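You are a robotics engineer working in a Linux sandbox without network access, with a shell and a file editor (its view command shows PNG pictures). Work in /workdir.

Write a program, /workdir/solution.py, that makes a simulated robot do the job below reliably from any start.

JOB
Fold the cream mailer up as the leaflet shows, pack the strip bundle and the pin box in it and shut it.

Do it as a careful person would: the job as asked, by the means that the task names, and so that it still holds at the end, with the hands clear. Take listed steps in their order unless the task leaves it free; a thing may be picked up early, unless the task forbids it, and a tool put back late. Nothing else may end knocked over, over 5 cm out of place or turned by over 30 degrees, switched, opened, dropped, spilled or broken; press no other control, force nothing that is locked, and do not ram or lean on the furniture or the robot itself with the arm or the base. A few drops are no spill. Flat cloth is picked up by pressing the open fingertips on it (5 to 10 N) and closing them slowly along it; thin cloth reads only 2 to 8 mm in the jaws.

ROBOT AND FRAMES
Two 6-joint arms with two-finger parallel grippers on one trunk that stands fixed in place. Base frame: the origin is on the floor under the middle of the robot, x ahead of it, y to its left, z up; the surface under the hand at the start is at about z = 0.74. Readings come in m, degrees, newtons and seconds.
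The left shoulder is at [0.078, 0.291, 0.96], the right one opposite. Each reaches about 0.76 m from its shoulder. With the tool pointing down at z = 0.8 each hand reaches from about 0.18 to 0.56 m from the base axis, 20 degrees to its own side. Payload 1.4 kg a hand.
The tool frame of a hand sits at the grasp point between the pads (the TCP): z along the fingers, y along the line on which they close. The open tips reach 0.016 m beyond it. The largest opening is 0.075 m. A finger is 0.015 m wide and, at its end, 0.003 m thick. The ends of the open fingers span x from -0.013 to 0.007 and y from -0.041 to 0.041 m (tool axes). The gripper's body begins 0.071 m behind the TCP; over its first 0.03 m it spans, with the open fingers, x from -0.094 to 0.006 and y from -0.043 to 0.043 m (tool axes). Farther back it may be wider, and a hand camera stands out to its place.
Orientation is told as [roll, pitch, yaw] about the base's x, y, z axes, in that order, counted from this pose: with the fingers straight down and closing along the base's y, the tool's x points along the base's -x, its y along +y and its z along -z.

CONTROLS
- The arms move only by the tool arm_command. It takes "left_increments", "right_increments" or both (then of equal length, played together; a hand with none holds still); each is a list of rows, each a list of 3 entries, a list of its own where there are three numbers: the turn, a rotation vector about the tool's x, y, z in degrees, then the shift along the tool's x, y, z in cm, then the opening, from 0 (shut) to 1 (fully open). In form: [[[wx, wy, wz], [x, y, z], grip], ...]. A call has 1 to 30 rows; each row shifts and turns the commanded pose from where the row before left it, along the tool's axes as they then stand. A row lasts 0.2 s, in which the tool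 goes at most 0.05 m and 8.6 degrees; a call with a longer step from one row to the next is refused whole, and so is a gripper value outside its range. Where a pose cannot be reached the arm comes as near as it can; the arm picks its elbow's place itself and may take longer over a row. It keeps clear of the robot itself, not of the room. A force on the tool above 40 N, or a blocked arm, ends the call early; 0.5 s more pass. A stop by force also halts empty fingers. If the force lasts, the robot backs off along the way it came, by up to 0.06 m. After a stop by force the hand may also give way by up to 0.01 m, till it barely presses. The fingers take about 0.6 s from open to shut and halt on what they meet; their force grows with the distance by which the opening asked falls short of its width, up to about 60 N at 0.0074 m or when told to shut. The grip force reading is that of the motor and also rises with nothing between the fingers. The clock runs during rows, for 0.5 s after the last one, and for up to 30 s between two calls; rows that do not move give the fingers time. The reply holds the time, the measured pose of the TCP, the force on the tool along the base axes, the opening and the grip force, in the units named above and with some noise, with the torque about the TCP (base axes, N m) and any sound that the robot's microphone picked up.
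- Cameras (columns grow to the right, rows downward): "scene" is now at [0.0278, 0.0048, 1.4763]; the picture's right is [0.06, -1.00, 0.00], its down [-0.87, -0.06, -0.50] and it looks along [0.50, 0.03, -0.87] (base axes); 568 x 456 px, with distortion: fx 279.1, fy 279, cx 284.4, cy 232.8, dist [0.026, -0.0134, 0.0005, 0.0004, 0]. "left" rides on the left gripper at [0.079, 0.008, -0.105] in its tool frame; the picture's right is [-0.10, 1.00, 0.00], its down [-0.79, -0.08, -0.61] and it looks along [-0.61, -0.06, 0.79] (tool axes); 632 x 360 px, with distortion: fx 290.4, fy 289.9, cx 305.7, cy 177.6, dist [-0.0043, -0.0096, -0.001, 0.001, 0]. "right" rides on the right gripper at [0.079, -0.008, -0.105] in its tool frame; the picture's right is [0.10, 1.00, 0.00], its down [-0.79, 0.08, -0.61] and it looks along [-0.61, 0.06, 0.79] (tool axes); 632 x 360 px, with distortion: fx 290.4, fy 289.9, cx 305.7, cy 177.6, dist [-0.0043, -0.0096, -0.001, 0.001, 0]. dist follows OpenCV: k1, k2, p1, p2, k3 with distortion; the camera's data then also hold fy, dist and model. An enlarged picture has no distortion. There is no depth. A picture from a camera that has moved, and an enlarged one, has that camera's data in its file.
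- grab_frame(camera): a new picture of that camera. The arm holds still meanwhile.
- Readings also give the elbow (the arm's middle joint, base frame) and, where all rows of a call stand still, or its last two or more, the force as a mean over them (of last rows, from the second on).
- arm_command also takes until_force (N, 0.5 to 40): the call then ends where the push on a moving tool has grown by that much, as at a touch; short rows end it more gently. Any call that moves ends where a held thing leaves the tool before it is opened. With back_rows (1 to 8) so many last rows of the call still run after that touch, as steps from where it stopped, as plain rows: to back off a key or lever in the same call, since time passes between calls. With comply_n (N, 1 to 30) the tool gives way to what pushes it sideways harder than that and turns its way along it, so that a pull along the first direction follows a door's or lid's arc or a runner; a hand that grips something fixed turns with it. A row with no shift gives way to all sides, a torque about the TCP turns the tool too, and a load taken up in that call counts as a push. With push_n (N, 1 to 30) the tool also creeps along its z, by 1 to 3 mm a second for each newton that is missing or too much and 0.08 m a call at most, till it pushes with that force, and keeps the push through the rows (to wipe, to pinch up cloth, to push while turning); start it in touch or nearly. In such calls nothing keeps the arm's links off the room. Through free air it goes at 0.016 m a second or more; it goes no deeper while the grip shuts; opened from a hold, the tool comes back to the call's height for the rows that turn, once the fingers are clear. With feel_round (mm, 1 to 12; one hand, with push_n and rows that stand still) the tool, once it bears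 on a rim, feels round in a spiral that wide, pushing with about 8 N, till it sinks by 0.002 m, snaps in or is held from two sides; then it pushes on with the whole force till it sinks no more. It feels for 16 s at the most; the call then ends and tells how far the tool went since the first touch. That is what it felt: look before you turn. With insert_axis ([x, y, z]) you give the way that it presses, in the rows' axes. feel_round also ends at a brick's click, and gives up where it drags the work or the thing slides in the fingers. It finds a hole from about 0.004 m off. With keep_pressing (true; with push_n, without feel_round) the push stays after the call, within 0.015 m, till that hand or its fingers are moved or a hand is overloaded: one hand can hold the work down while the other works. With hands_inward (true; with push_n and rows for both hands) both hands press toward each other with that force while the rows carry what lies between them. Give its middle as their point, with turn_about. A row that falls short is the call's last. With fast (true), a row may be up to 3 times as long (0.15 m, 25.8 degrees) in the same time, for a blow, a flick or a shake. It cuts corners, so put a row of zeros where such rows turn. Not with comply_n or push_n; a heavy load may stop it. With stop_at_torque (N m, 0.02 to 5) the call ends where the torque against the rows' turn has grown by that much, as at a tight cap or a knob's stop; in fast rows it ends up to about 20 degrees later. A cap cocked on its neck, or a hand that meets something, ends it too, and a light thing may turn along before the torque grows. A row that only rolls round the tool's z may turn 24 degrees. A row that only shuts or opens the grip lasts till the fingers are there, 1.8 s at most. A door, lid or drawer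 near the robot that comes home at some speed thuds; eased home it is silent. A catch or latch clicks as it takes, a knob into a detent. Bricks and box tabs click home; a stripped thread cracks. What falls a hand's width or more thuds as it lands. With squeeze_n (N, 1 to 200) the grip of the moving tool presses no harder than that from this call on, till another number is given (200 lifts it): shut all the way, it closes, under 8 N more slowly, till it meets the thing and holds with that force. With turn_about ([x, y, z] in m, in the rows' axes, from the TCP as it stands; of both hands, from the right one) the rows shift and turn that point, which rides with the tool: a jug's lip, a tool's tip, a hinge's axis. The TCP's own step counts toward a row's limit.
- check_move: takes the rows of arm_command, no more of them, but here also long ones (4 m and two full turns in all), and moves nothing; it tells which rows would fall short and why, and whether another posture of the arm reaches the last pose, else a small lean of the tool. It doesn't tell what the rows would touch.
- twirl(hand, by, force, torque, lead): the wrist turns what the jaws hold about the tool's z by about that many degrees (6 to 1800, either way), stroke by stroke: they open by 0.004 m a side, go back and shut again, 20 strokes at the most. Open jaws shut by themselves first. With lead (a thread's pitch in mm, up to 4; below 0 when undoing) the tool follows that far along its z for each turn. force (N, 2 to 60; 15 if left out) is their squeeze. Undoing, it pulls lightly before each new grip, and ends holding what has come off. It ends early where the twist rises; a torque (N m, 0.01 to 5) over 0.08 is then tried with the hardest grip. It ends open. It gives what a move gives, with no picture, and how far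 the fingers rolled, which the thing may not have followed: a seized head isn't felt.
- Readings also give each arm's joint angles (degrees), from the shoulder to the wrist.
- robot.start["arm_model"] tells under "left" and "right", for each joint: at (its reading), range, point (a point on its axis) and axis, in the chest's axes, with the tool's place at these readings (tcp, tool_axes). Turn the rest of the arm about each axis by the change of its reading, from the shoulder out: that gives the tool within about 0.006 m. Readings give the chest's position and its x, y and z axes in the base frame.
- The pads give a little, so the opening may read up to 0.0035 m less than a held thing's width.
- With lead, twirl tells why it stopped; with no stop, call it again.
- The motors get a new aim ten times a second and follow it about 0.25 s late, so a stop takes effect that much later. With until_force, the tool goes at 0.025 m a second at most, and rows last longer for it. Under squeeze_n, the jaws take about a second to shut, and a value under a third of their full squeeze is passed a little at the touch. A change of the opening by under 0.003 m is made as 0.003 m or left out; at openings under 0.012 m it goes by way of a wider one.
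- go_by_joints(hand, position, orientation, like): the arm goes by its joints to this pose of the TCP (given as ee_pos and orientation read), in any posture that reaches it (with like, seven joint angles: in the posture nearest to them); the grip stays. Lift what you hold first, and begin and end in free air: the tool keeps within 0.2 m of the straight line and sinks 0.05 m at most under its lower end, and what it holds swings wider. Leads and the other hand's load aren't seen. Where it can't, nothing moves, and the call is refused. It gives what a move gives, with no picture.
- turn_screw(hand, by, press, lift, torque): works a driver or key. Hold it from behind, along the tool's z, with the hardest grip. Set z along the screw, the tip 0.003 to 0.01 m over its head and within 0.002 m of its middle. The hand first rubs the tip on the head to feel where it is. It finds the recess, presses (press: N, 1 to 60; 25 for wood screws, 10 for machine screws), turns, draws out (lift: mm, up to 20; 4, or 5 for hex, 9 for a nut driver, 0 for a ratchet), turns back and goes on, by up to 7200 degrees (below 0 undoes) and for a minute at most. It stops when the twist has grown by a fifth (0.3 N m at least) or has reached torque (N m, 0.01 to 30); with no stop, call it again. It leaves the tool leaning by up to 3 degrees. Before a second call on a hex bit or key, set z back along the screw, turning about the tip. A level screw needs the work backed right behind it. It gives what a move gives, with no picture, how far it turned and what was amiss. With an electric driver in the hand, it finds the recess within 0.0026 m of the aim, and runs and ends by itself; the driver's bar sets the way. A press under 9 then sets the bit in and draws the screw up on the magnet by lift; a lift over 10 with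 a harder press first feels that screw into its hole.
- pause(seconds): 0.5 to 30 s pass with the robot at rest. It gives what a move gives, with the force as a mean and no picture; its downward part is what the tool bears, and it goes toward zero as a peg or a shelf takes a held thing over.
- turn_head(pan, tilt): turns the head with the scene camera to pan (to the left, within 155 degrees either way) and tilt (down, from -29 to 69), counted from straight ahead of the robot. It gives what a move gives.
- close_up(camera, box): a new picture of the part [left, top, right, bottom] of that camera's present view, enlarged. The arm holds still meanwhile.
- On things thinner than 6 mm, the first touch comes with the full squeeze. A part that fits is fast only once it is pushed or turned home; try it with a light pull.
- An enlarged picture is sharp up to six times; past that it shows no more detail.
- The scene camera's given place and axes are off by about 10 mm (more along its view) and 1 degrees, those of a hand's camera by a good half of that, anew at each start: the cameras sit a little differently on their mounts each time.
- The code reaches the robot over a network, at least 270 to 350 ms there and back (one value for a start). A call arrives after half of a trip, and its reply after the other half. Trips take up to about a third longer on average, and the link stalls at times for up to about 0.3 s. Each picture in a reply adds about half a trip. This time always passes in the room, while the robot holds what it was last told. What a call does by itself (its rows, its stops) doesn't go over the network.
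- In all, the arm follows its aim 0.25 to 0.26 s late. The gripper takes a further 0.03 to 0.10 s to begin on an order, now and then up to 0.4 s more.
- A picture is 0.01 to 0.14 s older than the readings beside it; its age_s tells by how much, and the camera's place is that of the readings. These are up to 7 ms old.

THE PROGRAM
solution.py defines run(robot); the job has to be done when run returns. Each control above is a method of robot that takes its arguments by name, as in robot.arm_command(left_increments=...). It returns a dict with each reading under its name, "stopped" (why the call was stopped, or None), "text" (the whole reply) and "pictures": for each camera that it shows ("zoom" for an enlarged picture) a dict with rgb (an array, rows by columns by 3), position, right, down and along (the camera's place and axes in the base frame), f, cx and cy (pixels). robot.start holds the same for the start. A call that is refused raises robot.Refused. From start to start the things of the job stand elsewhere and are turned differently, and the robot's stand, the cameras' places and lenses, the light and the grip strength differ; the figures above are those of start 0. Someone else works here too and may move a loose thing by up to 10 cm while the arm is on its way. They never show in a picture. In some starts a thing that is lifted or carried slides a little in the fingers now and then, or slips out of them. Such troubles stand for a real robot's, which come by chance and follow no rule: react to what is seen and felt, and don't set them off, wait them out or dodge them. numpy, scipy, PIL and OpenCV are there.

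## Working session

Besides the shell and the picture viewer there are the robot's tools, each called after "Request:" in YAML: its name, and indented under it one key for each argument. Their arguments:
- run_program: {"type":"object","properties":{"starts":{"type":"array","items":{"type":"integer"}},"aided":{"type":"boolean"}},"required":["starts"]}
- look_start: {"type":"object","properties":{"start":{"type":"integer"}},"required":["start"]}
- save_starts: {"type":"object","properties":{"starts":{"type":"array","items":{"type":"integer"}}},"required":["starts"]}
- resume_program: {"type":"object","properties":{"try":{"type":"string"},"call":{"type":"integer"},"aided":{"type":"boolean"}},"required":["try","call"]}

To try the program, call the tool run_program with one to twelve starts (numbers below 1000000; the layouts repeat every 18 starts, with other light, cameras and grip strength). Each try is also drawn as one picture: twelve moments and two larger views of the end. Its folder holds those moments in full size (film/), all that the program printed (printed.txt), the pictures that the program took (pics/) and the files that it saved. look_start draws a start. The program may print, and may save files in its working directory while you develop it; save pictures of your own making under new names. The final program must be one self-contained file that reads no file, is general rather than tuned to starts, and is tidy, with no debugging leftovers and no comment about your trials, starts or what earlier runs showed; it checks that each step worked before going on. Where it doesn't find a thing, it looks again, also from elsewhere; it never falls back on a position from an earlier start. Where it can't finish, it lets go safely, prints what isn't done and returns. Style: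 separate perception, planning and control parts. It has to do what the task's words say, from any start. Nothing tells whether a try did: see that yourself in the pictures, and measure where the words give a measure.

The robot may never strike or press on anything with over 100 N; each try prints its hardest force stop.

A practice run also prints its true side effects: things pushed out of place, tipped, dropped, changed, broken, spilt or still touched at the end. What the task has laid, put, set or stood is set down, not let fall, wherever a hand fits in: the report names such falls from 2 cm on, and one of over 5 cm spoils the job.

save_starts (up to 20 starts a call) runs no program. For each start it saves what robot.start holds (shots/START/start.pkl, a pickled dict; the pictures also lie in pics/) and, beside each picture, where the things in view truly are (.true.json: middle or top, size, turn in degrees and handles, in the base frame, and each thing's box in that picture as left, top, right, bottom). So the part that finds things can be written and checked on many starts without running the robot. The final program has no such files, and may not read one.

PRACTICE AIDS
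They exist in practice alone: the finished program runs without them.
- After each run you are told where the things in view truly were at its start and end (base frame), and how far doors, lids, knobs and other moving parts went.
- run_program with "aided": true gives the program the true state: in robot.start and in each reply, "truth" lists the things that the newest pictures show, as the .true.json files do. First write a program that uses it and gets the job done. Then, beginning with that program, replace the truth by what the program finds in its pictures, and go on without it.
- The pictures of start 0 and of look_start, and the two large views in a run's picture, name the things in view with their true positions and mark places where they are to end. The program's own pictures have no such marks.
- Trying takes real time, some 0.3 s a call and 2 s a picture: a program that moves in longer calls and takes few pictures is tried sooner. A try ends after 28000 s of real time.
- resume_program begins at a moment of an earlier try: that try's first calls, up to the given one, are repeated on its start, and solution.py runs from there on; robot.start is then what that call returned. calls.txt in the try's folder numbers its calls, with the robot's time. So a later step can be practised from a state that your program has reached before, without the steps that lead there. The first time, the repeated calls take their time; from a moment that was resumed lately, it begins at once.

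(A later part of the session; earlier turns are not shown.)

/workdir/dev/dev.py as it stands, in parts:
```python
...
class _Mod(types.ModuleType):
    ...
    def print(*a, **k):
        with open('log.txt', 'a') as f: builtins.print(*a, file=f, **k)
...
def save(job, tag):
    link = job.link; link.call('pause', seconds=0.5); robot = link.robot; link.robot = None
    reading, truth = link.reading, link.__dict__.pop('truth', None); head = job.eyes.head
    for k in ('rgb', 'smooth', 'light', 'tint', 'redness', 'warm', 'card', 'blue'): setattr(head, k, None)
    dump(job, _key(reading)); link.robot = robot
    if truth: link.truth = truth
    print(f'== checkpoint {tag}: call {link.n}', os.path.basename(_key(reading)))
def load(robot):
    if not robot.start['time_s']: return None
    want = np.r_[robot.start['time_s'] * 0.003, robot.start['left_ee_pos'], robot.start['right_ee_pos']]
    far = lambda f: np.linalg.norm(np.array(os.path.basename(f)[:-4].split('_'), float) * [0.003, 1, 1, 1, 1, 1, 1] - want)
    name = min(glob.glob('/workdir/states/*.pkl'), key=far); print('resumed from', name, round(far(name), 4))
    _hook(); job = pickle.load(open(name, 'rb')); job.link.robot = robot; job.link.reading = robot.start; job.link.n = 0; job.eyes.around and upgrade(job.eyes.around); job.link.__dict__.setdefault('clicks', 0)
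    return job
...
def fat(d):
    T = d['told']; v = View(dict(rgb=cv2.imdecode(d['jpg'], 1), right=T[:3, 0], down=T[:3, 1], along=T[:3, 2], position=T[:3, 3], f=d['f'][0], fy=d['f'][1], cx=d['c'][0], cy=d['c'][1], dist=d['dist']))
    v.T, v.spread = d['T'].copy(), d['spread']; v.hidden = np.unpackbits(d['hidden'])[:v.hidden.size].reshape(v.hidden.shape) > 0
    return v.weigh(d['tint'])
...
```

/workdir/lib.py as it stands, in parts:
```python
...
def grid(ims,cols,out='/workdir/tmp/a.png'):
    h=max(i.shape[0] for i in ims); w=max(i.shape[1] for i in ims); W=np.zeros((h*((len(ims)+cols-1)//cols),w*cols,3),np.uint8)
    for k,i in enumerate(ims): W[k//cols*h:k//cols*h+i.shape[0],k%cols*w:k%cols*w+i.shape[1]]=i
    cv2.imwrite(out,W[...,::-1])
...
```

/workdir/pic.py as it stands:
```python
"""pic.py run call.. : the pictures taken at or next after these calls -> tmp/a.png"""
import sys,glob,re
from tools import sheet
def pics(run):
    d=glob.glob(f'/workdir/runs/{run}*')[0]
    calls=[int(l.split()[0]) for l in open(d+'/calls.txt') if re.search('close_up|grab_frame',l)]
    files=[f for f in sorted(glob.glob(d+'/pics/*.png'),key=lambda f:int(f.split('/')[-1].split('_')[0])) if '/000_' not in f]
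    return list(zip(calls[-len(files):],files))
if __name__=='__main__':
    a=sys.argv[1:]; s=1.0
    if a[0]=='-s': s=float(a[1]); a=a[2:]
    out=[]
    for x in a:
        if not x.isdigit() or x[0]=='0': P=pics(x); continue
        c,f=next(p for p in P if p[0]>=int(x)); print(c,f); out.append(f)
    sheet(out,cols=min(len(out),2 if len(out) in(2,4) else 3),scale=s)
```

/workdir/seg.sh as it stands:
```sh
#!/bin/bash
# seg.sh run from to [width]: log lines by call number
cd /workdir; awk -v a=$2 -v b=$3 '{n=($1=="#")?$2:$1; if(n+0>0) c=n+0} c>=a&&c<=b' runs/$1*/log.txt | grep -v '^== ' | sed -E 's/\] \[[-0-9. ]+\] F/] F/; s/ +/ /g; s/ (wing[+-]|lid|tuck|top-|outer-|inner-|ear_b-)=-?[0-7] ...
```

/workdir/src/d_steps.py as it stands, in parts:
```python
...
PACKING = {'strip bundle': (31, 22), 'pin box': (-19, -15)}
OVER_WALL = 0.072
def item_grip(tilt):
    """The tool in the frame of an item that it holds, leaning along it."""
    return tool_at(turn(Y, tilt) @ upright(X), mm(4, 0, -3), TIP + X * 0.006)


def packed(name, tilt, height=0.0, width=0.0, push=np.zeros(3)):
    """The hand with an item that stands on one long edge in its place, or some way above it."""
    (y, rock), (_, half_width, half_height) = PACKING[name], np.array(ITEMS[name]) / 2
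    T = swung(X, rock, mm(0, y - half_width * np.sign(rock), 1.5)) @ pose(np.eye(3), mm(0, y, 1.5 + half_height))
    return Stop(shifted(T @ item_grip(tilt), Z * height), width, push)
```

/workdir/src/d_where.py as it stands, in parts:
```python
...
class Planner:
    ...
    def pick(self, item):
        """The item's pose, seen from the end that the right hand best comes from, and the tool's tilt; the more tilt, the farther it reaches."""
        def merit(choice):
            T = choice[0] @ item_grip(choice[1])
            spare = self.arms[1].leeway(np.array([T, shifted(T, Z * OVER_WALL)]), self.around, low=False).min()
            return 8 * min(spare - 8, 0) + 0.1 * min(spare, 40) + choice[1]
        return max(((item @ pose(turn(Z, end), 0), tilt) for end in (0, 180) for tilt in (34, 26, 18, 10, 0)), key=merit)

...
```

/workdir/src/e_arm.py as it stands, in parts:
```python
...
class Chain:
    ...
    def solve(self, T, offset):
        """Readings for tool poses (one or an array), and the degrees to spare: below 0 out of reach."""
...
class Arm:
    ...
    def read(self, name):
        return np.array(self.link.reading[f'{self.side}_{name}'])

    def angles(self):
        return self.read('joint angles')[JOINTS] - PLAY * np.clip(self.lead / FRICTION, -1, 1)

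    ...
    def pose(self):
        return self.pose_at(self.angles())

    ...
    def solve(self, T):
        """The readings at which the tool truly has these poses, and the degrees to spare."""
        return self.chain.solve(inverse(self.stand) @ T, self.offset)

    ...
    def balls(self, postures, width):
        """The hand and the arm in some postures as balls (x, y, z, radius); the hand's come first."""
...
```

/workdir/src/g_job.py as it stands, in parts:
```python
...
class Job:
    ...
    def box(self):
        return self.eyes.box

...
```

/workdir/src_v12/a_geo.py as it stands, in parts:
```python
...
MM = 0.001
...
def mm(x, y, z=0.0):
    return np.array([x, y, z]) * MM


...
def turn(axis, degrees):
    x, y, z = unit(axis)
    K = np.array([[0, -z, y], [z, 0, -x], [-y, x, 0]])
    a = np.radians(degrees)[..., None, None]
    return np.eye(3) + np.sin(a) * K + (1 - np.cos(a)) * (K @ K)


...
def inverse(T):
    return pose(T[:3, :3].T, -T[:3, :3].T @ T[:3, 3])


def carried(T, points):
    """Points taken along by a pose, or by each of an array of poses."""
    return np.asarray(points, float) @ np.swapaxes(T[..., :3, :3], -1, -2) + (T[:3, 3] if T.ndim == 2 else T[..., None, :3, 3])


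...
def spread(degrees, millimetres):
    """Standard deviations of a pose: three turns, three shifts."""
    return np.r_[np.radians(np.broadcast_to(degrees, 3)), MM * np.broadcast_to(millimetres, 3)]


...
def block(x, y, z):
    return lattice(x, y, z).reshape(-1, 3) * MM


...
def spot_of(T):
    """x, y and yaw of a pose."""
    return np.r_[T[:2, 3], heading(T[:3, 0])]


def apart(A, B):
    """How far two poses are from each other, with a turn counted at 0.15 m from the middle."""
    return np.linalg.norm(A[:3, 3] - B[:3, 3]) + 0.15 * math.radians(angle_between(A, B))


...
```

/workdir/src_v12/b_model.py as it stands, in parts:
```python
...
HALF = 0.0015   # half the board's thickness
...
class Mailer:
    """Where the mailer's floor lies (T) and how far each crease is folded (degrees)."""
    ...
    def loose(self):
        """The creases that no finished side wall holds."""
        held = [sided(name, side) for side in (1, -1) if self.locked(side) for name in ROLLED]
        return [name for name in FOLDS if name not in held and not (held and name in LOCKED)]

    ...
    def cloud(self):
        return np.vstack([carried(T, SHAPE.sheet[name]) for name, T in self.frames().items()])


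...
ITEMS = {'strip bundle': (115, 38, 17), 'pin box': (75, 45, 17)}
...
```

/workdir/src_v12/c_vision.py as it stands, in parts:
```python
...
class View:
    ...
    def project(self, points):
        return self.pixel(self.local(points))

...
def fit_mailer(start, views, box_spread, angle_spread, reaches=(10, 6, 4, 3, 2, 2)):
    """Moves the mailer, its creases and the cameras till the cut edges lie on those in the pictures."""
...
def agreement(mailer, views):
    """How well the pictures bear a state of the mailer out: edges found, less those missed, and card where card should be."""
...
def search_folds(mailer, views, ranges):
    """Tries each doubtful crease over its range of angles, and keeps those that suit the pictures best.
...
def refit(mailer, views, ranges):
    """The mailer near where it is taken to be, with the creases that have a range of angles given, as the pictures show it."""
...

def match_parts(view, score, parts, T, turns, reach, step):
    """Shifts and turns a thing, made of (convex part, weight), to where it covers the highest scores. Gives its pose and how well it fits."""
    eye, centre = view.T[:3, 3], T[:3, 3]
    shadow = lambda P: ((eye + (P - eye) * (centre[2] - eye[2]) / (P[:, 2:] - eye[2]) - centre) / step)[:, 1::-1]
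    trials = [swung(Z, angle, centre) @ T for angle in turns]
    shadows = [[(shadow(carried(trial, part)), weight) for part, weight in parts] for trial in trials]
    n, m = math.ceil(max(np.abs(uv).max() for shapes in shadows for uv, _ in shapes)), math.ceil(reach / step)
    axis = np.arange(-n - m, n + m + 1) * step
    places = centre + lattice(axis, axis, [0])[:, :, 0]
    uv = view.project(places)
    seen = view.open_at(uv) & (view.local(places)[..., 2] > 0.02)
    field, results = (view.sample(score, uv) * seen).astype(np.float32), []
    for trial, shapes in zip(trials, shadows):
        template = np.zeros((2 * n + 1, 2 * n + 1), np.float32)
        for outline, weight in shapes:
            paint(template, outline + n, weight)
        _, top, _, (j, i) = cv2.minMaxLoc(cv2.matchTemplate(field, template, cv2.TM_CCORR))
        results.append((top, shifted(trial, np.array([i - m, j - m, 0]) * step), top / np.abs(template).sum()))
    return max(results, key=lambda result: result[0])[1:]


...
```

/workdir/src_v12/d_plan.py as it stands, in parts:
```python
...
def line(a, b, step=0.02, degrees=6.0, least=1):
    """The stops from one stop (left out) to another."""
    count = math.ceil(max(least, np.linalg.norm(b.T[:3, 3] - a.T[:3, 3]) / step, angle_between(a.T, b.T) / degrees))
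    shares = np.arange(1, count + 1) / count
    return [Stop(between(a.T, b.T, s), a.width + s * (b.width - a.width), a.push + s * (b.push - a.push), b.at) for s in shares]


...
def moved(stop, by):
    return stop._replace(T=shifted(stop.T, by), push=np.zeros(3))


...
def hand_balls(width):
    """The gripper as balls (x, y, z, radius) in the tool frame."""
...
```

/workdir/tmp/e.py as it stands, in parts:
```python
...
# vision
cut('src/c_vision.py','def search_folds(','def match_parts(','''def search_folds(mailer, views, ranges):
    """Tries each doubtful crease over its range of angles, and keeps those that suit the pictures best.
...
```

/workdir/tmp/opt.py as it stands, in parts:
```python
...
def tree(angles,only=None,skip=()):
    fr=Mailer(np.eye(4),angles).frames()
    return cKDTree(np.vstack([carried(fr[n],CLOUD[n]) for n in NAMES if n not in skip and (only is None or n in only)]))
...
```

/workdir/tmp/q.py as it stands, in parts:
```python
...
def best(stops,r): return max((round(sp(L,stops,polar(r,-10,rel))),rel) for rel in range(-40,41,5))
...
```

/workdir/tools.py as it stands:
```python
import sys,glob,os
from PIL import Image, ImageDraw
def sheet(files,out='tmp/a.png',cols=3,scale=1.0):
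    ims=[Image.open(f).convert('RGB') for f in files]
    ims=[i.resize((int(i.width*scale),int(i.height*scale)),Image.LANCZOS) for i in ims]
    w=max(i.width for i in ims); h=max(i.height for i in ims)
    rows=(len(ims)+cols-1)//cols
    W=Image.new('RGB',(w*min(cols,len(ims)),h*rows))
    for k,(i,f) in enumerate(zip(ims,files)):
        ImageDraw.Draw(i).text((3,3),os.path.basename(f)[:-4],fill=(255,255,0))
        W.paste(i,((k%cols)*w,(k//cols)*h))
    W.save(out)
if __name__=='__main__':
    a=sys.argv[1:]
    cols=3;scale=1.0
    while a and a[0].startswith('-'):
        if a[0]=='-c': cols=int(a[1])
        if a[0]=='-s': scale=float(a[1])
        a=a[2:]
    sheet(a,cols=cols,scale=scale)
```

```bash
cd /workdir && ./seg.sh 082_start33 262 330 210 | head -48; echo; ./seg.sh 082_start36 276 305 210 | head -20
```

```text
263 find pin box 1 (array([ 0.28, -0.22, -41. ]), (2, 3, 0, 0))
265 find pin box 1 (array([ 0.28, -0.23, -41. ]), (2, -2, 0, 0))
270 look - 251/292 moved 2 err [-0.2 2.3 -0.4] | 
 # 271 the right wrist leant on something, up to 7 N
271 r pack miss [0.8 1.3 1.9] F [1.8 1.2 5. ] w 0.0448 g 14.8 | [0.342, 0.034, 0.742] -106.0 t0
275 look - 334/380 moved 25 err [-0.1 0.8 2.4] | 
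276 find pin box 1 (array([ 0.32, 0.05, -98.65]), (0, 2, -2, 1))
pack the pin box: the pin box does not lie in the mailer
TROUBLE the pin box does not lie in the mailer ['attempt:1999', 'pack:1914']
 | [0.343, 0.035, 0.741] -106.0 t0 [0.0298, 0.0502]
280 look - 331/380 moved 2 err [-0.2 2.3 1.4] | 
281 find pin box 1 (array([ 0.32, 0.05, -98.65]), (0, 2, -2, 1))
 place [0.385, 0.145, -98.0] 0 strain 0
284 look l 270/308 158/217 moved 3 err [-0.1 3.8 0.2] | 
285 l take miss [-0.9 -0.2 -2.4] F [-2.7 1. -0.5] w 0.0086 g 50.0 | [0.343, 0.036, 0.742] -106.0 t0
287 look - 275/327 moved 3 err [-0. 5.6 2. ] | 
294 find pin box 3 False
pack the pin box: the pin box is no longer to be seen
TROUBLE the pin box is no longer to be seen ['attempt:1999', 'pack:1901', 'pick_up:1871']
 | [0.376, 0.137, 0.741] -98.0 t0 [0.0298, 0.0749]
299 look - 331/387 moved 2 err [-0.2 5.1 1.6] | 
300 find pin box 1 (array([ 0.35, 0.15, -90.65]), (0, 3, -2, 2))
302 find pin box 1 (array([ 0.35, 0.15, -91.65]), (-1, 4, -2, 1))
pack the pin box: the right hand does not hold the pin box
TROUBLE the right hand does not hold the pin box ['attempt:1999', 'pack:1901', 'pick_up:1880', 'gripped:1574']
 | [0.367, 0.145, 0.741] -100.0 t0 [0.0547, 0.0]
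310 look - 339/386 moved 20 err [-0.2 1.7 0.8] | 
311 find pin box 1 (array([ 0.35, 0.15, -94.65]), (1, 3, -2, 1))
--- 12 fold the tuck flap t=764
315 look l 283/335 161/219 moved 3 err [-0.3 4.4 0.8] | 
316 l take miss [ 1.5 -0. -1.2] F [-2.6 -0.2 0.9] w 0.0086 g 50.3 | [0.369, 0.147, 0.742] -100.0 t0
 place [0.399, 0.203, -95.02] 15 strain 5
318 look - 280/335 moved 4 err [0.3 5.9 1.6] | 
322 look r 283/334 61/134 moved 4 err [-0.6 2.8 2.3](1)(-0) | 
323 r take miss [ 1.6 -1.2 0.3] F [-4.4 -4.6 0.7] w 0.0022 g 50.0 | [0.388, 0.196, 0.742] -95.0 t0
324 r fold_tuc miss [ 2.9 -1.1 4.6] F [-3.9 -3.2 3.5] w 0.0022 g 49.7 lid=-12 tuck=104 | [0.389, 0.198, 0.742] -95.0 t1
326 r fold_tuc miss [2.7 0.3 2. ] F [-1.9 1.1 -0.7] w 0.0022 g 50.1 tuck=49 | [0.389, 0.199, 0.742] -95.0 t0
--- 13 fold the left wing t=804

277 find pin box 1 (array([ 0.33, -0.21, 80. ]), (3, 1, 0, 0))
279 find pin box 1 (array([ 0.33, -0.22, 81. ]), (3, -5, 0, 1))
284 look - 331/376 moved 1 err [0. 2.8 1.6] | 
 # 285 the right forearm leant on something, up to 12 N
285 r pack miss [19.1 14.5 44.1] F [-3.7 -2.5 5.3] w 0.0445 g 16.8 | [0.4, 0.158, 0.751] -97.0 t10
 # 286 the right forearm leant on something, up to 11 N
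289 look - 338/390 moved 18 err [ 0.8 -0.8 -0. ] | 
290 find pin box 1 (array([ 0.4 , 0.18, 80.51]), (9, 6, -13, 1))
--- 12 fold the tuck flap t=689
294 look l 286/343 182/236 moved 4 err [0.7 1.9 1.1] | 
295 l take miss [ 1.5 -1.4 -2. ] F [-0.5 0.1 0.8] w 0.0086 g 59.8 | [0.406, 0.159, 0.742] -101.0 t0
 place [0.395, 0.179, -95.628] 16 strain 2
297 look - 278/329 moved 4 err [0. 5. 0.7] | 
301 look r 276/321 139/172 moved 6 err [0.2 0. 2.1](1)(0) | 
302 r take miss [-0.5 -0.2 -0.1] F [-4.4 -4.5 -0.4] w 0.002 g 59.9 | [0.398, 0.188, 0.742] -95.0 t0
303 r fold_tuc miss [-3. 0.9 1.8] F [-4.5 -2.7 2.6] w 0.002 g 60.1 lid=-9 tuck=101 | [0.4, 0.189, 0.742] -94.0 t0
305 r fold_tuc miss [-1.3 1.5 0.9] F [-1.1 1.2 1.1] w 0.002 g 59.4 tuck=47 | [0.4, 0.189, 0.741] -94.0 t0
--- 13 fold the left wing t=728
```

```bash
cd /workdir && python3 pic.py -s 0.66 082_start30 223 228 082_start33 270 275 082_start36 284 289 >/dev/null; for s in 30 33 36; do grep -h -i "someone\|moved\|shift" runs/082_start$s/printed.txt | head -3 | cut -c1-200; done; sed -n 222,228p runs/082_start30/calls.txt
```

```text
222 535.4 s arm_command
223 535.7 s close_up
224 541.6 s arm_command
225 544.8 s arm_command
226 551.6 s arm_command
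227 551.9 s close_up
228 552.6 s close_up
```

View /workdir/tmp/a.png

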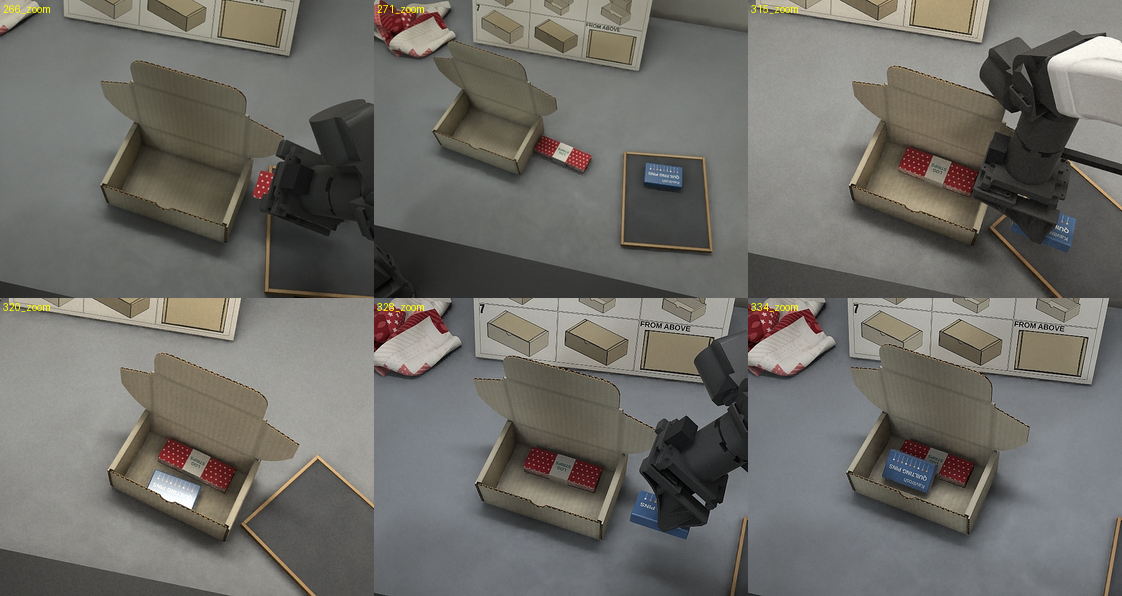

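```bash
cd /workdir && ./seg.sh 082_start33 236 263 210 | grep -v lambda | head -30; echo; ./seg.sh 082_start36 255 277 210 | grep -v lambda| head -20; grep -h " r pack " runs/08[02]*/log.txt runs/07[3-9]*/log.txt | cut -c1-80
```

```text
236 l roll_sid miss [-5. -0.8 -1.9] F [-0.4 3.2 8.5] w 0.0234 g 26.3 ear_f-=92 ear_b-=91 outer-=89 top-=97 inner-=64 | [0.414, 0.192, 0.741] -97.0 t0
 # 240 heard: click, click
243 look - 279/330 moved 4 err [-0.4 3.7 2.1] | 
--- 10 pack the strip bundle t=596
245 find strip bundle 1 (array([ 0.33, -0.15, 147. ]), (1, 1, 0, 1))
 place [0.342, 0.048, -100.124] 16 strain 0
247 look - 245/296 moved 3 err [-0.4 5.2 1.2] | 
251 find strip bundle 1 (array([ 0.34, -0.16, 146. ]), (6, -6, 0, 0))
256 look - 313/356 moved 3 err [-0.3 3.7 1. ] | 
257 r pack miss [-2.8 -4.2 -1.8] F [ 0.3 -1.4 5.3] w 0.0378 g 14.6 | [0.334, 0.042, 0.741] -100.0 t0
260 look - 310/368 moved 1 err [-0.3 3.9 0.1] | 
261 find strip bundle 1 (array([ 0.37, 0.03, -99.7 ]), (3, 2, -2, 1))
--- 11 pack the pin box t=644
263 find pin box 1 (array([ 0.28, -0.22, -41. ]), (2, 3, 0, 0))

257 look - 286/333 moved 7 err [-0.2 2.9 2.2] | 
--- 10 pack the strip bundle t=604
259 find strip bundle 1 (array([ 0.24, -0.21, 88. ]), (4, 1, 0, 1))
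 place [0.385, 0.145, -98.0] 0 strain 0
261 look - 282/326 moved 4 err [-0.1 3.8 1.1] | 
265 find strip bundle 1 (array([ 0.24, -0.21, 88. ]), (3, -3, 0, 1))
270 look - 334/383 moved 2 err [0.1 3.6 1.3] | 
271 r pack miss [-3.4 -4.2 -1.4] F [0.3 1. 3.2] w 0.0376 g 16.3 | [0.395, 0.153, 0.741] -97.0 t0
274 look - 335/384 moved 1 err [-0. 3. 1.5] | 
275 find strip bundle 1 (array([ 0.42, 0.14, -94.42]), (6, 2, -3, 3))
--- 11 pack the pin box t=650
277 find pin box 1 (array([ 0.33, -0.21, 80. ]), (3, 1, 0, 0))
251 r pack     miss [-3.  -0.4 -1.7] [-0.2  0.5 -0.1] F [ 1.2 -0.3  5.7] w 0.037
265 r pack     miss [0.2 3.7 4.2] [ 0.5 -0.9 -0. ] F [2.2 1.1 4. ] w 0.0444 g 14
235 r pack     miss [0.5 2.6 4.4] [ 0.9 -0.2 -0.4] F [ 0.1 -0.4  5.1] w 0.037 g 
251 r pack     miss [16.6 16.3 43. ] [ 5.  -5.1 -0.4] F [-2.6 -3.5  4.9] w 0.044
240 r pack     miss [0.1 0.5 3.2] [ 0.5 -0.3 -0.3] F [-0.3 -1.7  4.6] w 0.037 g 
254 r pack     miss [2.4 0.9 5. ] [ 0.2 -1.1 -0.1] F [-3.5 -3.2  4.3] w 0.0442 g
224 r pack     miss [0.8 2.9 8.5] [ 0.7 -0.5 -0.2] F [-1.  -2.6  5. ] w 0.0372 g
257 r pack     miss [-2.8 -4.2 -1.8] [-0.6  0.6 -0.5] F [ 0.3 -1.4  5.3] w 0.037
271 r pack     miss [0.8 1.3 1.9] [ 0.3 -0.2 -0.3] F [1.8 1.2 5. ] w 0.0448 g 14
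271 r pack     miss [-3.4 -4.2 -1.4] [-0.3  0.7 -0.5] F [0.3 1.  3.2] w 0.0376 g
285 r pack     miss [19.1 14.5 44.1] [ 5.4 -5.7 -0.4] F [-3.7 -2.5  5.3] w 0.044
174 r pack     miss [-0.8 -0.4  2. ] [0.1 0.3 0.1] F [-2.2 -3.8  6.6] w 0.0372 g
199 r pack     miss [1.3 0.7 5.2] [ 0.6 -0.6 -0.2] F [-2.4 -3.2  4.6] w 0.0443 g
```

```bash
cd /workdir && python3 - <<'E'
from PIL import Image
a=Image.open('runs/082_start30/pics/266_zoom.png'); print(a.size)
import glob
fs=sorted(glob.glob('runs/082_start30/pics/26*')); print(fs)
b=Image.open([f for f in fs if 'right' in f][-1])
a=a.crop((250,130,568,400)).resize((636,540),Image.LANCZOS)
c=Image.new('RGB',(636+632,540)); c.paste(a,(0,0)); c.paste(b,(636,0)); c.save('tmp/a.png')
E
```

```text
(568, 453)
['runs/082_start30/pics/260_right.json', 'runs/082_start30/pics/260_right.png', 'runs/082_start30/pics/266_zoom.json', 'runs/082_start30/pics/266_zoom.png']
```

View /workdir/tmp/a.png

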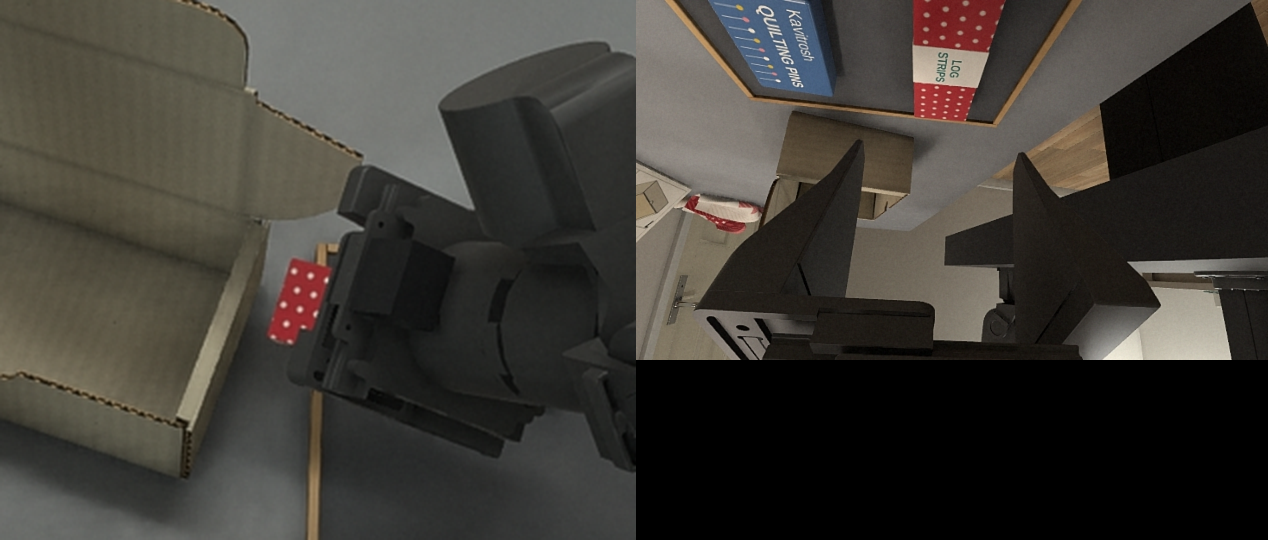

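```bash
cd /workdir && cat lib.py | head -40; cat > tmp/pk.py <<'E'
from lib import *
import sys,re
def state(run,k):
    l=[x for x in open(glob.glob(f'runs/{run}*/log.txt')[0]) if x.startswith(f'== checkpoint {k}:')][0]
    return pickle.load(open('states/'+l.split()[-1],'rb'))
if __name__=='__main__':
  ims=[]
  for run,k,n,name in (('082_start30',9,223,'strip bundle'),('082_start36',9,270,'strip bundle'),('082_start33',9,256,'strip bundle'),('082_start36',10,284,'pin box')):
    job=state(run,k)
    m,vs,free,t,who=pickle.load(open(glob.glob(f'runs/{run}*/look_{n:03d}.pkl')[0],'rb')); m=Mailer(m['T'],m['angles']); v=fat(vs[0])
    nm,views,tr,G=pickle.load(open([f for f in sorted(glob.glob(f'runs/{run}*/find_*.pkl')) if int(f[-7:-4])<n][-1],'rb'))
    item,tilt=job.planner.pick(G@pose(turn(Z,tr[name]['yaw']),tr[name]['centre']))
    T=m.T@moved(packed(name,tilt,OVER_WALL),mm(170,-20,5)).T@inverse(item_grip(tilt)); l,w,h=np.array(ITEMS[name])/2
    im=cv2.resize(v.rgb,None,fx=2,fy=2,interpolation=cv2.INTER_CUBIC); uv=v.project(carried(T,block((-l,l),(-w,w),(-h,h))))*2
    for i in range(8):
        for j in range(i):
            if bin(i^j).count('1')==1: cv2.line(im,tuple(uv[i].astype(int)),tuple(uv[j].astype(int)),(0,255,0),1)
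    c=uv.mean(0).astype(int); ims.append(im[max(0,c[1]-130):c[1]+130,c[0]-230:c[0]+130]); print(run,tilt)
  grid(ims,2)
E
python3 tmp/pk.py
```

```text
import glob as _g
for _f in sorted(_g.glob('/workdir/src/*.py'))+['/workdir/dev/dev.py']: exec(compile(open(_f).read(),_f,'exec'))
def grid(ims,cols,out='/workdir/tmp/a.png'):
    h=max(i.shape[0] for i in ims); w=max(i.shape[1] for i in ims); W=np.zeros((h*((len(ims)+cols-1)//cols),w*cols,3),np.uint8)
    for k,i in enumerate(ims): W[k//cols*h:k//cols*h+i.shape[0],k%cols*w:k%cols*w+i.shape[1]]=i
    cv2.imwrite(out,W[...,::-1])
def state(run,k):
    """the job as pickled at checkpoint k of a run"""
    d=glob.glob(f'/workdir/runs/{run}*')[0]; L=open(d+'/log.txt').read()
    n=re.search(rf'checkpoint {k}: call \d+ (\S+)',L)
    _hook(); return pickle.load(open('/workdir/states/'+n.group(1),'rb'))
082_start30 34
082_start36 34
082_start33 26
082_start36 34
```

View /workdir/tmp/a.png

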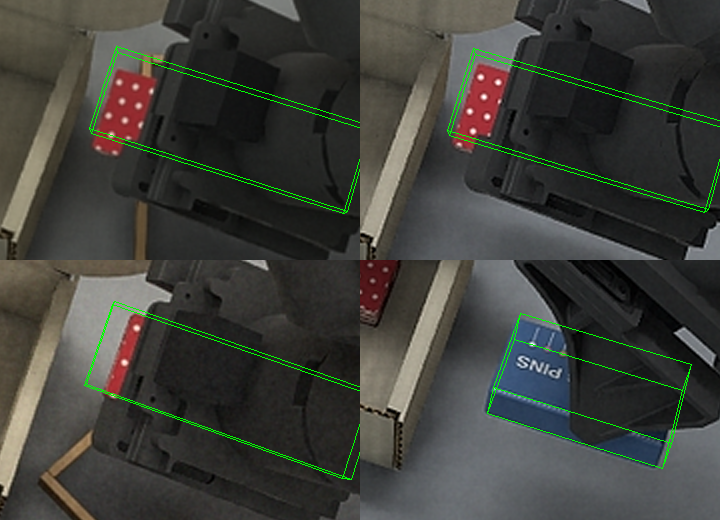

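```bash
cd /workdir && grep -l "leant" runs/0[78]*/log.txt; grep -h "leant" runs/0[78]*/log.txt | cut -c1-90; cat > tmp/pk2.py <<'E'
from lib import *
for run,n in (('082_start36',284),('082_start33',270),('082_start26',None),('082_start28',None),('082_start22',None)):
    job=state(run,10); name='pin box'; arm=job.right
    item,tilt=job.planner.pick(job.eyes.items[name]); box=job.box
    C=box.cloud(); tree=cKDTree(C)
    print(run,'tilt',tilt,spot_of(box.T).round(3))
    for y,rock in ((-19,-15),(-16,-9),(-13,-4),(-11,0),(-8,4)):
        PACKING[name]=(y,rock); out=[]
        for h in (0,0.03,0.06,0.09):
            q,sp=arm.solve(box.T@packed(name,tilt,h).T); b=arm.balls(q,0.05)[0]; g=(tree.query(b[:,:3])[0]-b[:,3]-HALF)/MM; nh=len(hand_balls(.05))
            out.append(f'fing {g[8:32].min():4.0f} body {g[32:nh].min():4.0f} limb {g[nh:].min():4.0f}({g[nh:].argmin()}) sp {sp:3.0f}')
        print('  ',y,rock,' | '.join(out[::3]))
E
python3 tmp/pk2.py
```

```text
runs/082_start26/log.txt
runs/082_start33/log.txt
runs/082_start36/log.txt
   # 251 the right forearm leant on something, up to 11 N
   # 252 the right forearm leant on something, up to 10 N
   # 271 the right wrist leant on something, up to 7 N
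   # 285 the right forearm leant on something, up to 12 N
   # 286 the right forearm leant on something, up to 11 N
082_start36 tilt 34 [  0.39   0.15 -97.52]
   -19 -15 fing  -15 body  -20 limb  -41(0) sp  17 | fing  -18 body  -15 limb   23(0) sp   2
   -16 -9 fing   -5 body   -4 limb  -30(0) sp  31 | fing  -11 body   -8 limb   28(0) sp  15
   -13 -4 fing    3 body    4 limb  -16(0) sp  41 | fing   -3 body   -1 limb   34(0) sp  26
   -11 0 fing   -2 body   11 limb   -4(0) sp  50 | fing    4 body    5 limb   39(0) sp  34
   -8 4 fing   -4 body   13 limb    6(0) sp  57 | fing   11 body   10 limb   46(0) sp  42
082_start33 tilt 0 [  0.34   0.05 -99.71]
   -19 -15 fing   -5 body  -23 limb  -43(0) sp  23 | fing  -10 body  -11 limb   11(0) sp   6
   -16 -9 fing    1 body   -6 limb  -28(0) sp  29 | fing   -4 body   -5 limb   17(0) sp  13
   -13 -4 fing    4 body    7 limb  -14(0) sp  34 | fing    1 body    0 limb   23(0) sp  18
   -11 0 fing    1 body   11 limb   -2(0) sp  37 | fing    6 body    5 limb   29(0) sp  22
   -8 4 fing   -1 body   15 limb    9(0) sp  40 | fing    9 body    9 limb   38(0) sp  25
082_start26 tilt 34 [  0.39   0.15 -97.9 ]
   -19 -15 fing  -15 body  -22 limb  -41(0) sp  31 | fing  -17 body  -16 limb   24(0) sp  16
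   -16 -9 fing   -6 body   -5 limb  -30(0) sp  44 | fing  -13 body   -9 limb   28(0) sp  28
   -13 -4 fing    2 body    4 limb  -16(0) sp  54 | fing   -5 body   -2 limb   34(0) sp  38
   -11 0 fing   -2 body   10 limb   -5(0) sp  61 | fing    2 body    3 limb   39(0) sp  46
   -8 4 fing   -4 body   13 limb    6(0) sp  63 | fing    9 body    8 limb   46(0) sp  53
082_start28 tilt 34 [  0.39   0.15 -97.49]
   -19 -15 fing  -16 body  -22 limb  -41(0) sp  38 | fing  -17 body  -16 limb   24(0) sp  21
   -16 -9 fing   -6 body   -5 limb  -30(0) sp  51 | fing  -12 body   -9 limb   29(0) sp  34
   -13 -4 fing    2 body    4 limb  -16(0) sp  61 | fing   -4 body   -2 limb   34(0) sp  44
   -11 0 fing   -2 body   10 limb   -4(0) sp  63 | fing    3 body    4 limb   39(0) sp  52
   -8 4 fing   -4 body   13 limb    6(0) sp  65 | fing   10 body    8 limb   46(0) sp  59
082_start22 tilt 34 [  0.39   0.14 -97.29]
   -19 -15 fing  -15 body  -20 limb  -41(0) sp  30 | fing  -18 body  -15 limb   22(0) sp  15
   -16 -9 fing   -5 body   -4 limb  -31(0) sp  44 | fing  -11 body   -8 limb   28(0) sp  28
   -13 -4 fing    2 body    4 limb  -17(0) sp  55 | fing   -3 body   -1 limb   33(0) sp  39
   -11 0 fing   -2 body   10 limb   -5(0) sp  61 | fing    4 body    5 limb   38(0) sp  48
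   -8 4 fing   -4 body   13 limb    6(0) sp  62 | fing   11 body   10 limb   46(0) sp  54
```

```bash
cd /workdir && cp -r src src_v13
ls tmp/*.py; cat > tmp/ev.py <<'E'
"""ev.py pattern : errors of refit over saved looks (only those with doubtful creases)"""
from lib import *
import sys,time
from multiprocessing import Pool
if len(sys.argv)>2: exec(open(sys.argv[2]).read())
def one(f):
    m,vs,free,t,who=pickle.load(open(f,'rb'))
    if not t or not free: return None
    m=Mailer(m['T'],m['angles']); t0=time.process_time()
    if apart(m.T,t['T'])>.03: return None
    r=refit(m,[fat(d) for d in vs],free)
    e={k:(round(r.angles[k]),round(t['known'][k])) for k in free if k in t['known'] and k in m.loose() and abs(r.angles[k]-t['known'][k])>7}
    return f[5:-4],who,e,apart(r.T,t['T'])/MM,time.process_time()-t0
fs=sorted(f for p in sys.argv[1].split(',') for f in glob.glob(f'runs/{p}*/look_*.pkl'))
R=[r for r in Pool(2).map(one,fs) if r]
for r in R:
    if r[2] or r[3]>9: print(r[0],r[1],r[2],round(r[3]))
print(len(R),'looks; bad',sum(bool(r[2]) for r in R),'time',np.mean([r[4] for r in R]).round(2))
E
time OMP_NUM_THREADS=1 python3 tmp/ev.py 082
```

```text
tmp/c1.py
tmp/cal.py
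tmp/cal2.py
tmp/cal3.py
tmp/dry.py
tmp/e.py
tmp/e_arm_new.py
tmp/ed.py
tmp/end.py
tmp/fi.py
tmp/fi2.py
tmp/fi3.py
tmp/fing.py
tmp/fing2.py
tmp/fitflat.py
tmp/g.py
tmp/hv.py
tmp/ikmap.py
tmp/lay.py
tmp/lk.py
tmp/m1.py
tmp/m10.py
tmp/m11.py
tmp/m12.py
tmp/m13.py
tmp/m14.py
tmp/m15.py
tmp/m16.py
tmp/m17.py
tmp/m18.py
tmp/m19.py
tmp/m2.py
tmp/m3.py
tmp/m4.py
tmp/m5.py
tmp/m6.py
tmp/m7.py
tmp/m8.py
tmp/m9.py
tmp/marg.py
tmp/mkar.py
tmp/opt.py
tmp/pk.py
tmp/pk2.py
tmp/pl.py
tmp/pl2.py
tmp/pr.py
tmp/pr2.py
tmp/pr3.py
tmp/q.py
tmp/r.py
tmp/real.py
tmp/rk.py
tmp/rt.py
tmp/scene.py
tmp/shut.py
tmp/stiff.py
tmp/t1.py
tmp/top.py
tmp/top2.py
tmp/wp.py
082_start19/look_193 shovel/roll_side {'outer+': (57, 45)} 10
082_start19/look_308 attempt/steps {'ear_b-': (75, 90), 'ear_f-': (74, 90)} 4
082_start19/look_316 approach/fold_flap {'ear_b-': (108, 90)} 2
082_start19/look_319 approach/fold_flap {'ear_f-': (78, 90)} 3
082_start19/look_334 shovel/roll_side {'top-': (5, 44), 'inner-': (22, 66)} 2
082_start19/look_341 attempt/steps {'ear_f-': (-8, 88)} 12
082_start19/look_350 attempt/steps {'outer-': (50, 18), 'ear_b-': (78, 88), 'ear_f-': (79, 88)} 14
082_start19/look_359 attempt/steps {'ear_f-': (78, 88)} 14
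082_start22/look_306 approach/fold_flap {} 11
082_start22/look_311 fold_flap/fold_wing {} 10
082_start22/look_324 shut_lid/attempt {'lid': (78, 54), 'tuck': (88, 51)} 19
082_start22/look_350 shut_lid/attempt {} 12
082_start22/look_376 shut_lid/attempt {'tuck': (41, 51)} 7
082_start22/look_380 attempt/steps {'tuck': (43, 51)} 8
082_start22/look_383 approach/shut_lid {'tuck': (44, 51)} 7
082_start26/look_311 shut_lid/attempt {'lid': (70, 91), 'tuck': (102, 88)} 5
082_start28/look_190 approach/fold_flap {} 12
082_start28/look_290 approach/take {'tuck': (37, 48)} 8
082_start28/look_295 approach/fold_flap {} 11
082_start28/look_300 fold_flap/fold_wing {} 11
082_start28/look_306 approach/shut_lid {} 10
082_start36/look_326 approach/fold_flap {} 9
082_start41/look_158 attempt/steps {'ear_b+': (38, 87), 'ear_f+': (38, 90)} 7
082_start41/look_173 attempt/steps {'front': (82, 57)} 19
082_start41/look_191 attempt/steps {'ear_b+': (32, 90)} 5
082_start41/look_206 attempt/steps {'front': (66, 57)} 12
082_start41/look_224 attempt/steps {'ear_b+': (32, 90)} 6
227 looks; bad 19 time 0.74
real	1m31.639s
user	2m48.572s
sys	0m1.044s
```

```bash
cd /workdir && cat > tmp/v1.py <<'E'
def refit(mailer, views, ranges):
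    box_spread, cameras, loose = spread((0.2, 0.2, 2), (5, 5, 1)), [view.T for view in views], dict.fromkeys(mailer.loose(), 1.5)
    ranges = {name: ends for name, ends in ranges.items() if name in loose}
    fits = []
    for doubts in [{}] + [{name: (high - low) / 2 for name, (low, high) in ranges.items()}] * bool(ranges):
        rough = fit_mailer(mailer, views, box_spread, {**loose, **doubts})
        fine = fit_mailer(search_folds(rough, views, ranges), views, box_spread, loose, (4, 3, 2, 2))
        fits.append((agreement(fine, views), fine, views[0].T))
        for view, T in zip(views, cameras):
            view.T = T
    _, fine, views[0].T = max(fits, key=lambda fit: fit[0])
    fine.angles.update({name: angle for name, angle in mailer.angles.items() if name not in loose})
    return fine
E
time OMP_NUM_THREADS=1 python3 tmp/ev.py 082 tmp/v1.py
```

```text
082_start19/look_193 shovel/roll_side {'outer+': (55, 45)} 8
082_start19/look_308 attempt/steps {'ear_b-': (78, 90), 'ear_f-': (74, 90)} 4
082_start19/look_316 approach/fold_flap {'ear_b-': (108, 90)} 2
082_start19/look_319 approach/fold_flap {'ear_f-': (78, 90)} 3
082_start19/look_334 shovel/roll_side {'top-': (5, 44), 'inner-': (23, 66)} 2
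082_start19/look_341 attempt/steps {'ear_f-': (-8, 88)} 11
082_start19/look_350 attempt/steps {'ear_f-': (2, 88)} 15
082_start19/look_359 attempt/steps {'ear_f-': (78, 88)} 14
082_start22/look_306 approach/fold_flap {} 11
082_start22/look_311 fold_flap/fold_wing {} 10
082_start22/look_324 shut_lid/attempt {'tuck': (65, 51)} 13
082_start22/look_350 shut_lid/attempt {} 12
082_start22/look_367 attempt/steps {'tuck': (43, 51)} 6
082_start22/look_376 shut_lid/attempt {'tuck': (41, 51)} 7
082_start22/look_380 attempt/steps {'tuck': (43, 51)} 8
082_start22/look_383 approach/shut_lid {'tuck': (44, 51)} 7
082_start28/look_190 approach/fold_flap {} 12
082_start28/look_290 approach/take {'tuck': (37, 48)} 8
082_start28/look_295 approach/fold_flap {} 11
082_start28/look_300 fold_flap/fold_wing {} 10
082_start28/look_306 approach/shut_lid {} 10
082_start36/look_326 approach/fold_flap {} 9
082_start41/look_158 attempt/steps {'ear_b+': (38, 87), 'ear_f+': (38, 90)} 7
082_start41/look_173 attempt/steps {'front': (82, 57)} 19
082_start41/look_191 attempt/steps {'ear_b+': (32, 90)} 5
082_start41/look_206 attempt/steps {'front': (66, 57)} 12
082_start41/look_224 attempt/steps {'ear_b+': (32, 90)} 6
227 looks; bad 19 time 1.64
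real	3m21.649s
user	6m11.910s
sys	0m1.200s
```

```bash
cd /workdir && cat sub.py && python3 - <<'E'
from sub import *
s=open('src/c_vision.py').read(); a=s.index('def refit('); b=s.index('def match_parts(')
s=s[:a]+'''def refit(mailer, views, ranges):
    """The mailer near where it is taken to be, with the creases that have a range of angles given, as the pictures show it.

    It is fitted once with trust in these creases' angles and once without, and the better fit is kept."""
    box_spread, cameras, loose = spread((0.2, 0.2, 2), (5, 5, 1)), [view.T for view in views], dict.fromkeys(mailer.loose(), 1.5)
    ranges, fits = {name: ends for name, ends in ranges.items() if name in loose}, []
    for doubts in [{}] + [{name: (high - low) / 2 for name, (low, high) in ranges.items()}] * bool(ranges):
        rough = fit_mailer(mailer, views, box_spread, {**loose, **doubts})
        fine = fit_mailer(search_folds(rough, views, ranges), views, box_spread, loose, (4, 3, 2, 2))
        fits.append((agreement(fine, views), fine, views[0].T))
        for view, T in zip(views, cameras):
            view.T = T
    _, best, views[0].T = max(fits, key=lambda fit: fit[0])
    best.angles.update({name: angle for name, angle in mailer.angles.items() if name not in loose})
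    return best


'''+s[b:]
open('src/c_vision.py','w').write(s)
E
sed -n '/^def match_parts/,/^def find_mailer/p' src/c_vision.py; cat tmp/marg.py; cat tmp/dry.py
```

```text
def sub(f,a,b,n=1):
    f='/workdir/'+f; s=open(f).read(); assert s.count(a)>=1,(f,a); open(f,'w').write(s.replace(a,b) if n==0 else s.replace(a,b,n))
def cut(f,a,b,new=''):
    f='/workdir/'+f; s=open(f).read(); i=s.index(a); j=s.index(b,i+1) if b else len(s); open(f,'w').write(s[:i]+new+s[j:])
def match_parts(view, score, parts, T, turns, reach, step):
    """Shifts and turns a thing, made of (convex part, weight), to where it covers the highest scores. Gives its pose and how well it fits."""
    eye, centre = view.T[:3, 3], T[:3, 3]
    shadow = lambda P: ((eye + (P - eye) * (centre[2] - eye[2]) / (P[:, 2:] - eye[2]) - centre) / step)[:, 1::-1]
    trials = [swung(Z, angle, centre) @ T for angle in turns]
    shadows = [[(shadow(carried(trial, part)), weight) for part, weight in parts] for trial in trials]
    n, m = math.ceil(max(np.abs(uv).max() for shapes in shadows for uv, _ in shapes)), math.ceil(reach / step)
    axis = np.arange(-n - m, n + m + 1) * step
    places = centre + lattice(axis, axis, [0])[:, :, 0]
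    uv = view.project(places)
    seen = view.open_at(uv) & (view.local(places)[..., 2] > 0.02)
    field, results = (view.sample(score, uv) * seen).astype(np.float32), []
    for trial, shapes in zip(trials, shadows):
        template = np.zeros((2 * n + 1, 2 * n + 1), np.float32)
        for outline, weight in shapes:
            paint(template, outline + n, weight)
        _, top, _, (j, i) = cv2.minMaxLoc(cv2.matchTemplate(field, template, cv2.TM_CCORR))
        results.append((top, shifted(trial, np.array([i - m, j - m, 0]) * step), top / np.abs(template).sum()))
    return max(results, key=lambda result: result[0])[1:]


def find_mailer(mailer, view, reach, turns):
import sys; sys.path.insert(0,'tmp')
from dry import *
import sys,lib
Planner.place=lib._place
R=pickle.load(open('tmp/real.pkl','rb'))
for name in sys.argv[2:]:
  print(name)
  for k in eval(sys.argv[1]):
    h,S,T,its=case(k,0); P=Planner(h,S); w=eval(name); G,c=P.place(w)
    cloud=carried(G,np.vstack(Mailer(np.eye(4),w.angles).slabs())); out=''
    for side,stops in w.stops.items():
        a=h[side]; Ts=G@np.array([s.T for s in stops]); r=a.solve(Ts)[1]; l=a.leeway(Ts,S)
        out+=f' | {side}/{len(r)}: '+' '.join(f'{i}{"r" if r[i]-l[i]<.1 else "c"}{l[i]:.0f}' for i in range(len(r)) if l[i]<7)
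    print(' ',k,spot_of(G).round(3).tolist()[:2],round(spot_of(G)[2]),'cost',round(c),'clear %.0f'%(S.clearance(cloud).min()/MM),'edge %.0f'%((carried(G,w.bearing)[:,0].min()-S.front)/MM),out)
"""dry run of the whole job on the 18 layouts with a perfect robot; argv: layouts, noise seeds"""
from lib import *
import lib,sys,time,copy
G=lib.__dict__
hands0,lay=pickle.load(open('tmp/ar.pkl','rb'))
REAL=pickle.load(open('tmp/real.pkl','rb'))
def case(k,seed):
    '''seed 0: the start's own calibration; others: a calibration of another start'''
    same=[s for s in sorted(REAL) if s%18==k]; ks=sorted(REAL)
    h,S,T,its=REAL[same[seed%len(same)]] if same else (REAL[ks[k%len(ks)]][0],*lay[k])
    if seed: h=REAL[ks[np.random.default_rng(seed*100+k).integers(len(ks))]][0]
    return h,upgrade(S),T,its
Planner.place=lib._place; Job.play=lib._play
class FakeLink:
    def __init__(s): s.arms=[]; s.n=0; s.clicks=0; s.t=0; s.reading={}; s.gap=(9,None); s.spare=(99,[])
    def call(s,name,**k): s.n+=1; s.t+=k.get('seconds',1)
    def drive(s,orders,**o):
        s.n+=1; s.clicks+=2*(o.get("squeeze_n")==20)
        for arm,(q,w) in orders.items():
            arm.width=float(np.clip(w[-1],0,OPEN)); s.reading[arm.side+'_width']=arm.width
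            B=arm.balls(q,arm.width); C=s.around.clearance(B[...,:3],low=not(s.picking))-B[...,3]; g=min(C.min(),arm.off_stand(B[:,:-4]).min())
            if g<s.gap[0]: s.gap=(g,[f.name for f in traceback.extract_stack()[2:-2]]+[str(B[np.unravel_index(C.argmin(),C.shape)].round(2))+str(C.argmin()%C.shape[1]) if g==C.min() else 'stand'])
        s.t+=.2*len(w)+1
Arm.angles=lambda s: s.wanted
_orders=Arm.orders
def orders(s,stops):
    sp=s.solve(np.array([x.T for x in stops]))[1].min()
    if sp<s.link.spare[0]: s.link.spare=(sp,[f.name for f in traceback.extract_stack()[2:-1] if f.name not in('play','follow','<dictcomp>','<lambda>')])
    return _orders(s,stops)
Arm.orders=orders
def dry(k,seed,verbose=False):
    rng=np.random.default_rng(seed); hands0,S,T,its=case(k,seed)
    job=Job.__new__(Job); job.link=L=FakeLink(); L.around=S; L.picking=False; job.hands=copy.deepcopy(hands0); job.left,job.right=job.hands[-1],job.hands[1]
    for a in job.hands.values(): a.link=L; L.arms.append(a); a.load=np.zeros((0,4)); a.width=OPEN; a.adrift=False
    job.eyes=E=Eyes(L); E.box=Mailer(T); E.around=S; E.items=dict(its); job.grips={}; job.planner=None
    for n,v in dict(done=set(),packed=set(),pans=[12,0,25]).items(): setattr(job,n,v)
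    def look(arm=None,ranges=None):
        L.t+=2; E.box.T=swung(Z,rng.normal()*.7*(seed>0),E.box.T[:3,3])@shifted(E.box.T,rng.normal(size=3)*[.003,.003,0]*(seed>0))
        a=E.box.angles
        if ranges and 'ear_b+' in ranges and a['ear_b+']>50: a['back']=68+rng.normal()*2*(seed>0)
        for n in ranges or {}:
            if n[:3] in('ear','win') and a[n]>50: a[n]=93
        return 0.
    E.look=look; E.find=lambda name,arm=None: E.items[name]
    def gripped(arm,what): job.grips[arm]=what
    job.gripped=gripped
    for a in job.hands.values(): job.park(a)
    job.planner=Planner(job.hands,S); L.gap=(9,None); out=''
    for i,(text,_,step) in enumerate(job.steps()):
        args=step.args
        if i==0: continue
        L.picking='pack' in text
        try:
            if 'calibrate' in text:
                for P in lookouts(args[0],job.box.at(0,45),job.room(args[0]),6,.065): job.go(args[0],Stop(P,OPEN))
                job.park(args[0])
            else: step()
        except Trouble as e:
            return job,f'FAIL {i} {e} '+' '.join(f'{f.name}:{f.lineno}' for f in traceback.extract_tb(e.__traceback__)[1:])+f' {spot_of(job.box.T)}'
    return job,f'ok calls {L.n} t {L.t:.0f}'
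if __name__=='__main__':
    ks=eval(sys.argv[1]); seeds=eval(sys.argv[2])
    for k in ks:
        for seed in seeds:
            t0=time.time(); job,r=dry(k,seed); g=job.link.gap
            print(k,seed,r,'| gap %.0f'%(g[0]*1000),'/'.join(g[1][-3:]),'| spare %.0f'%job.link.spare[0],'/'.join(job.link.spare[1][-2:]),flush=True)
```

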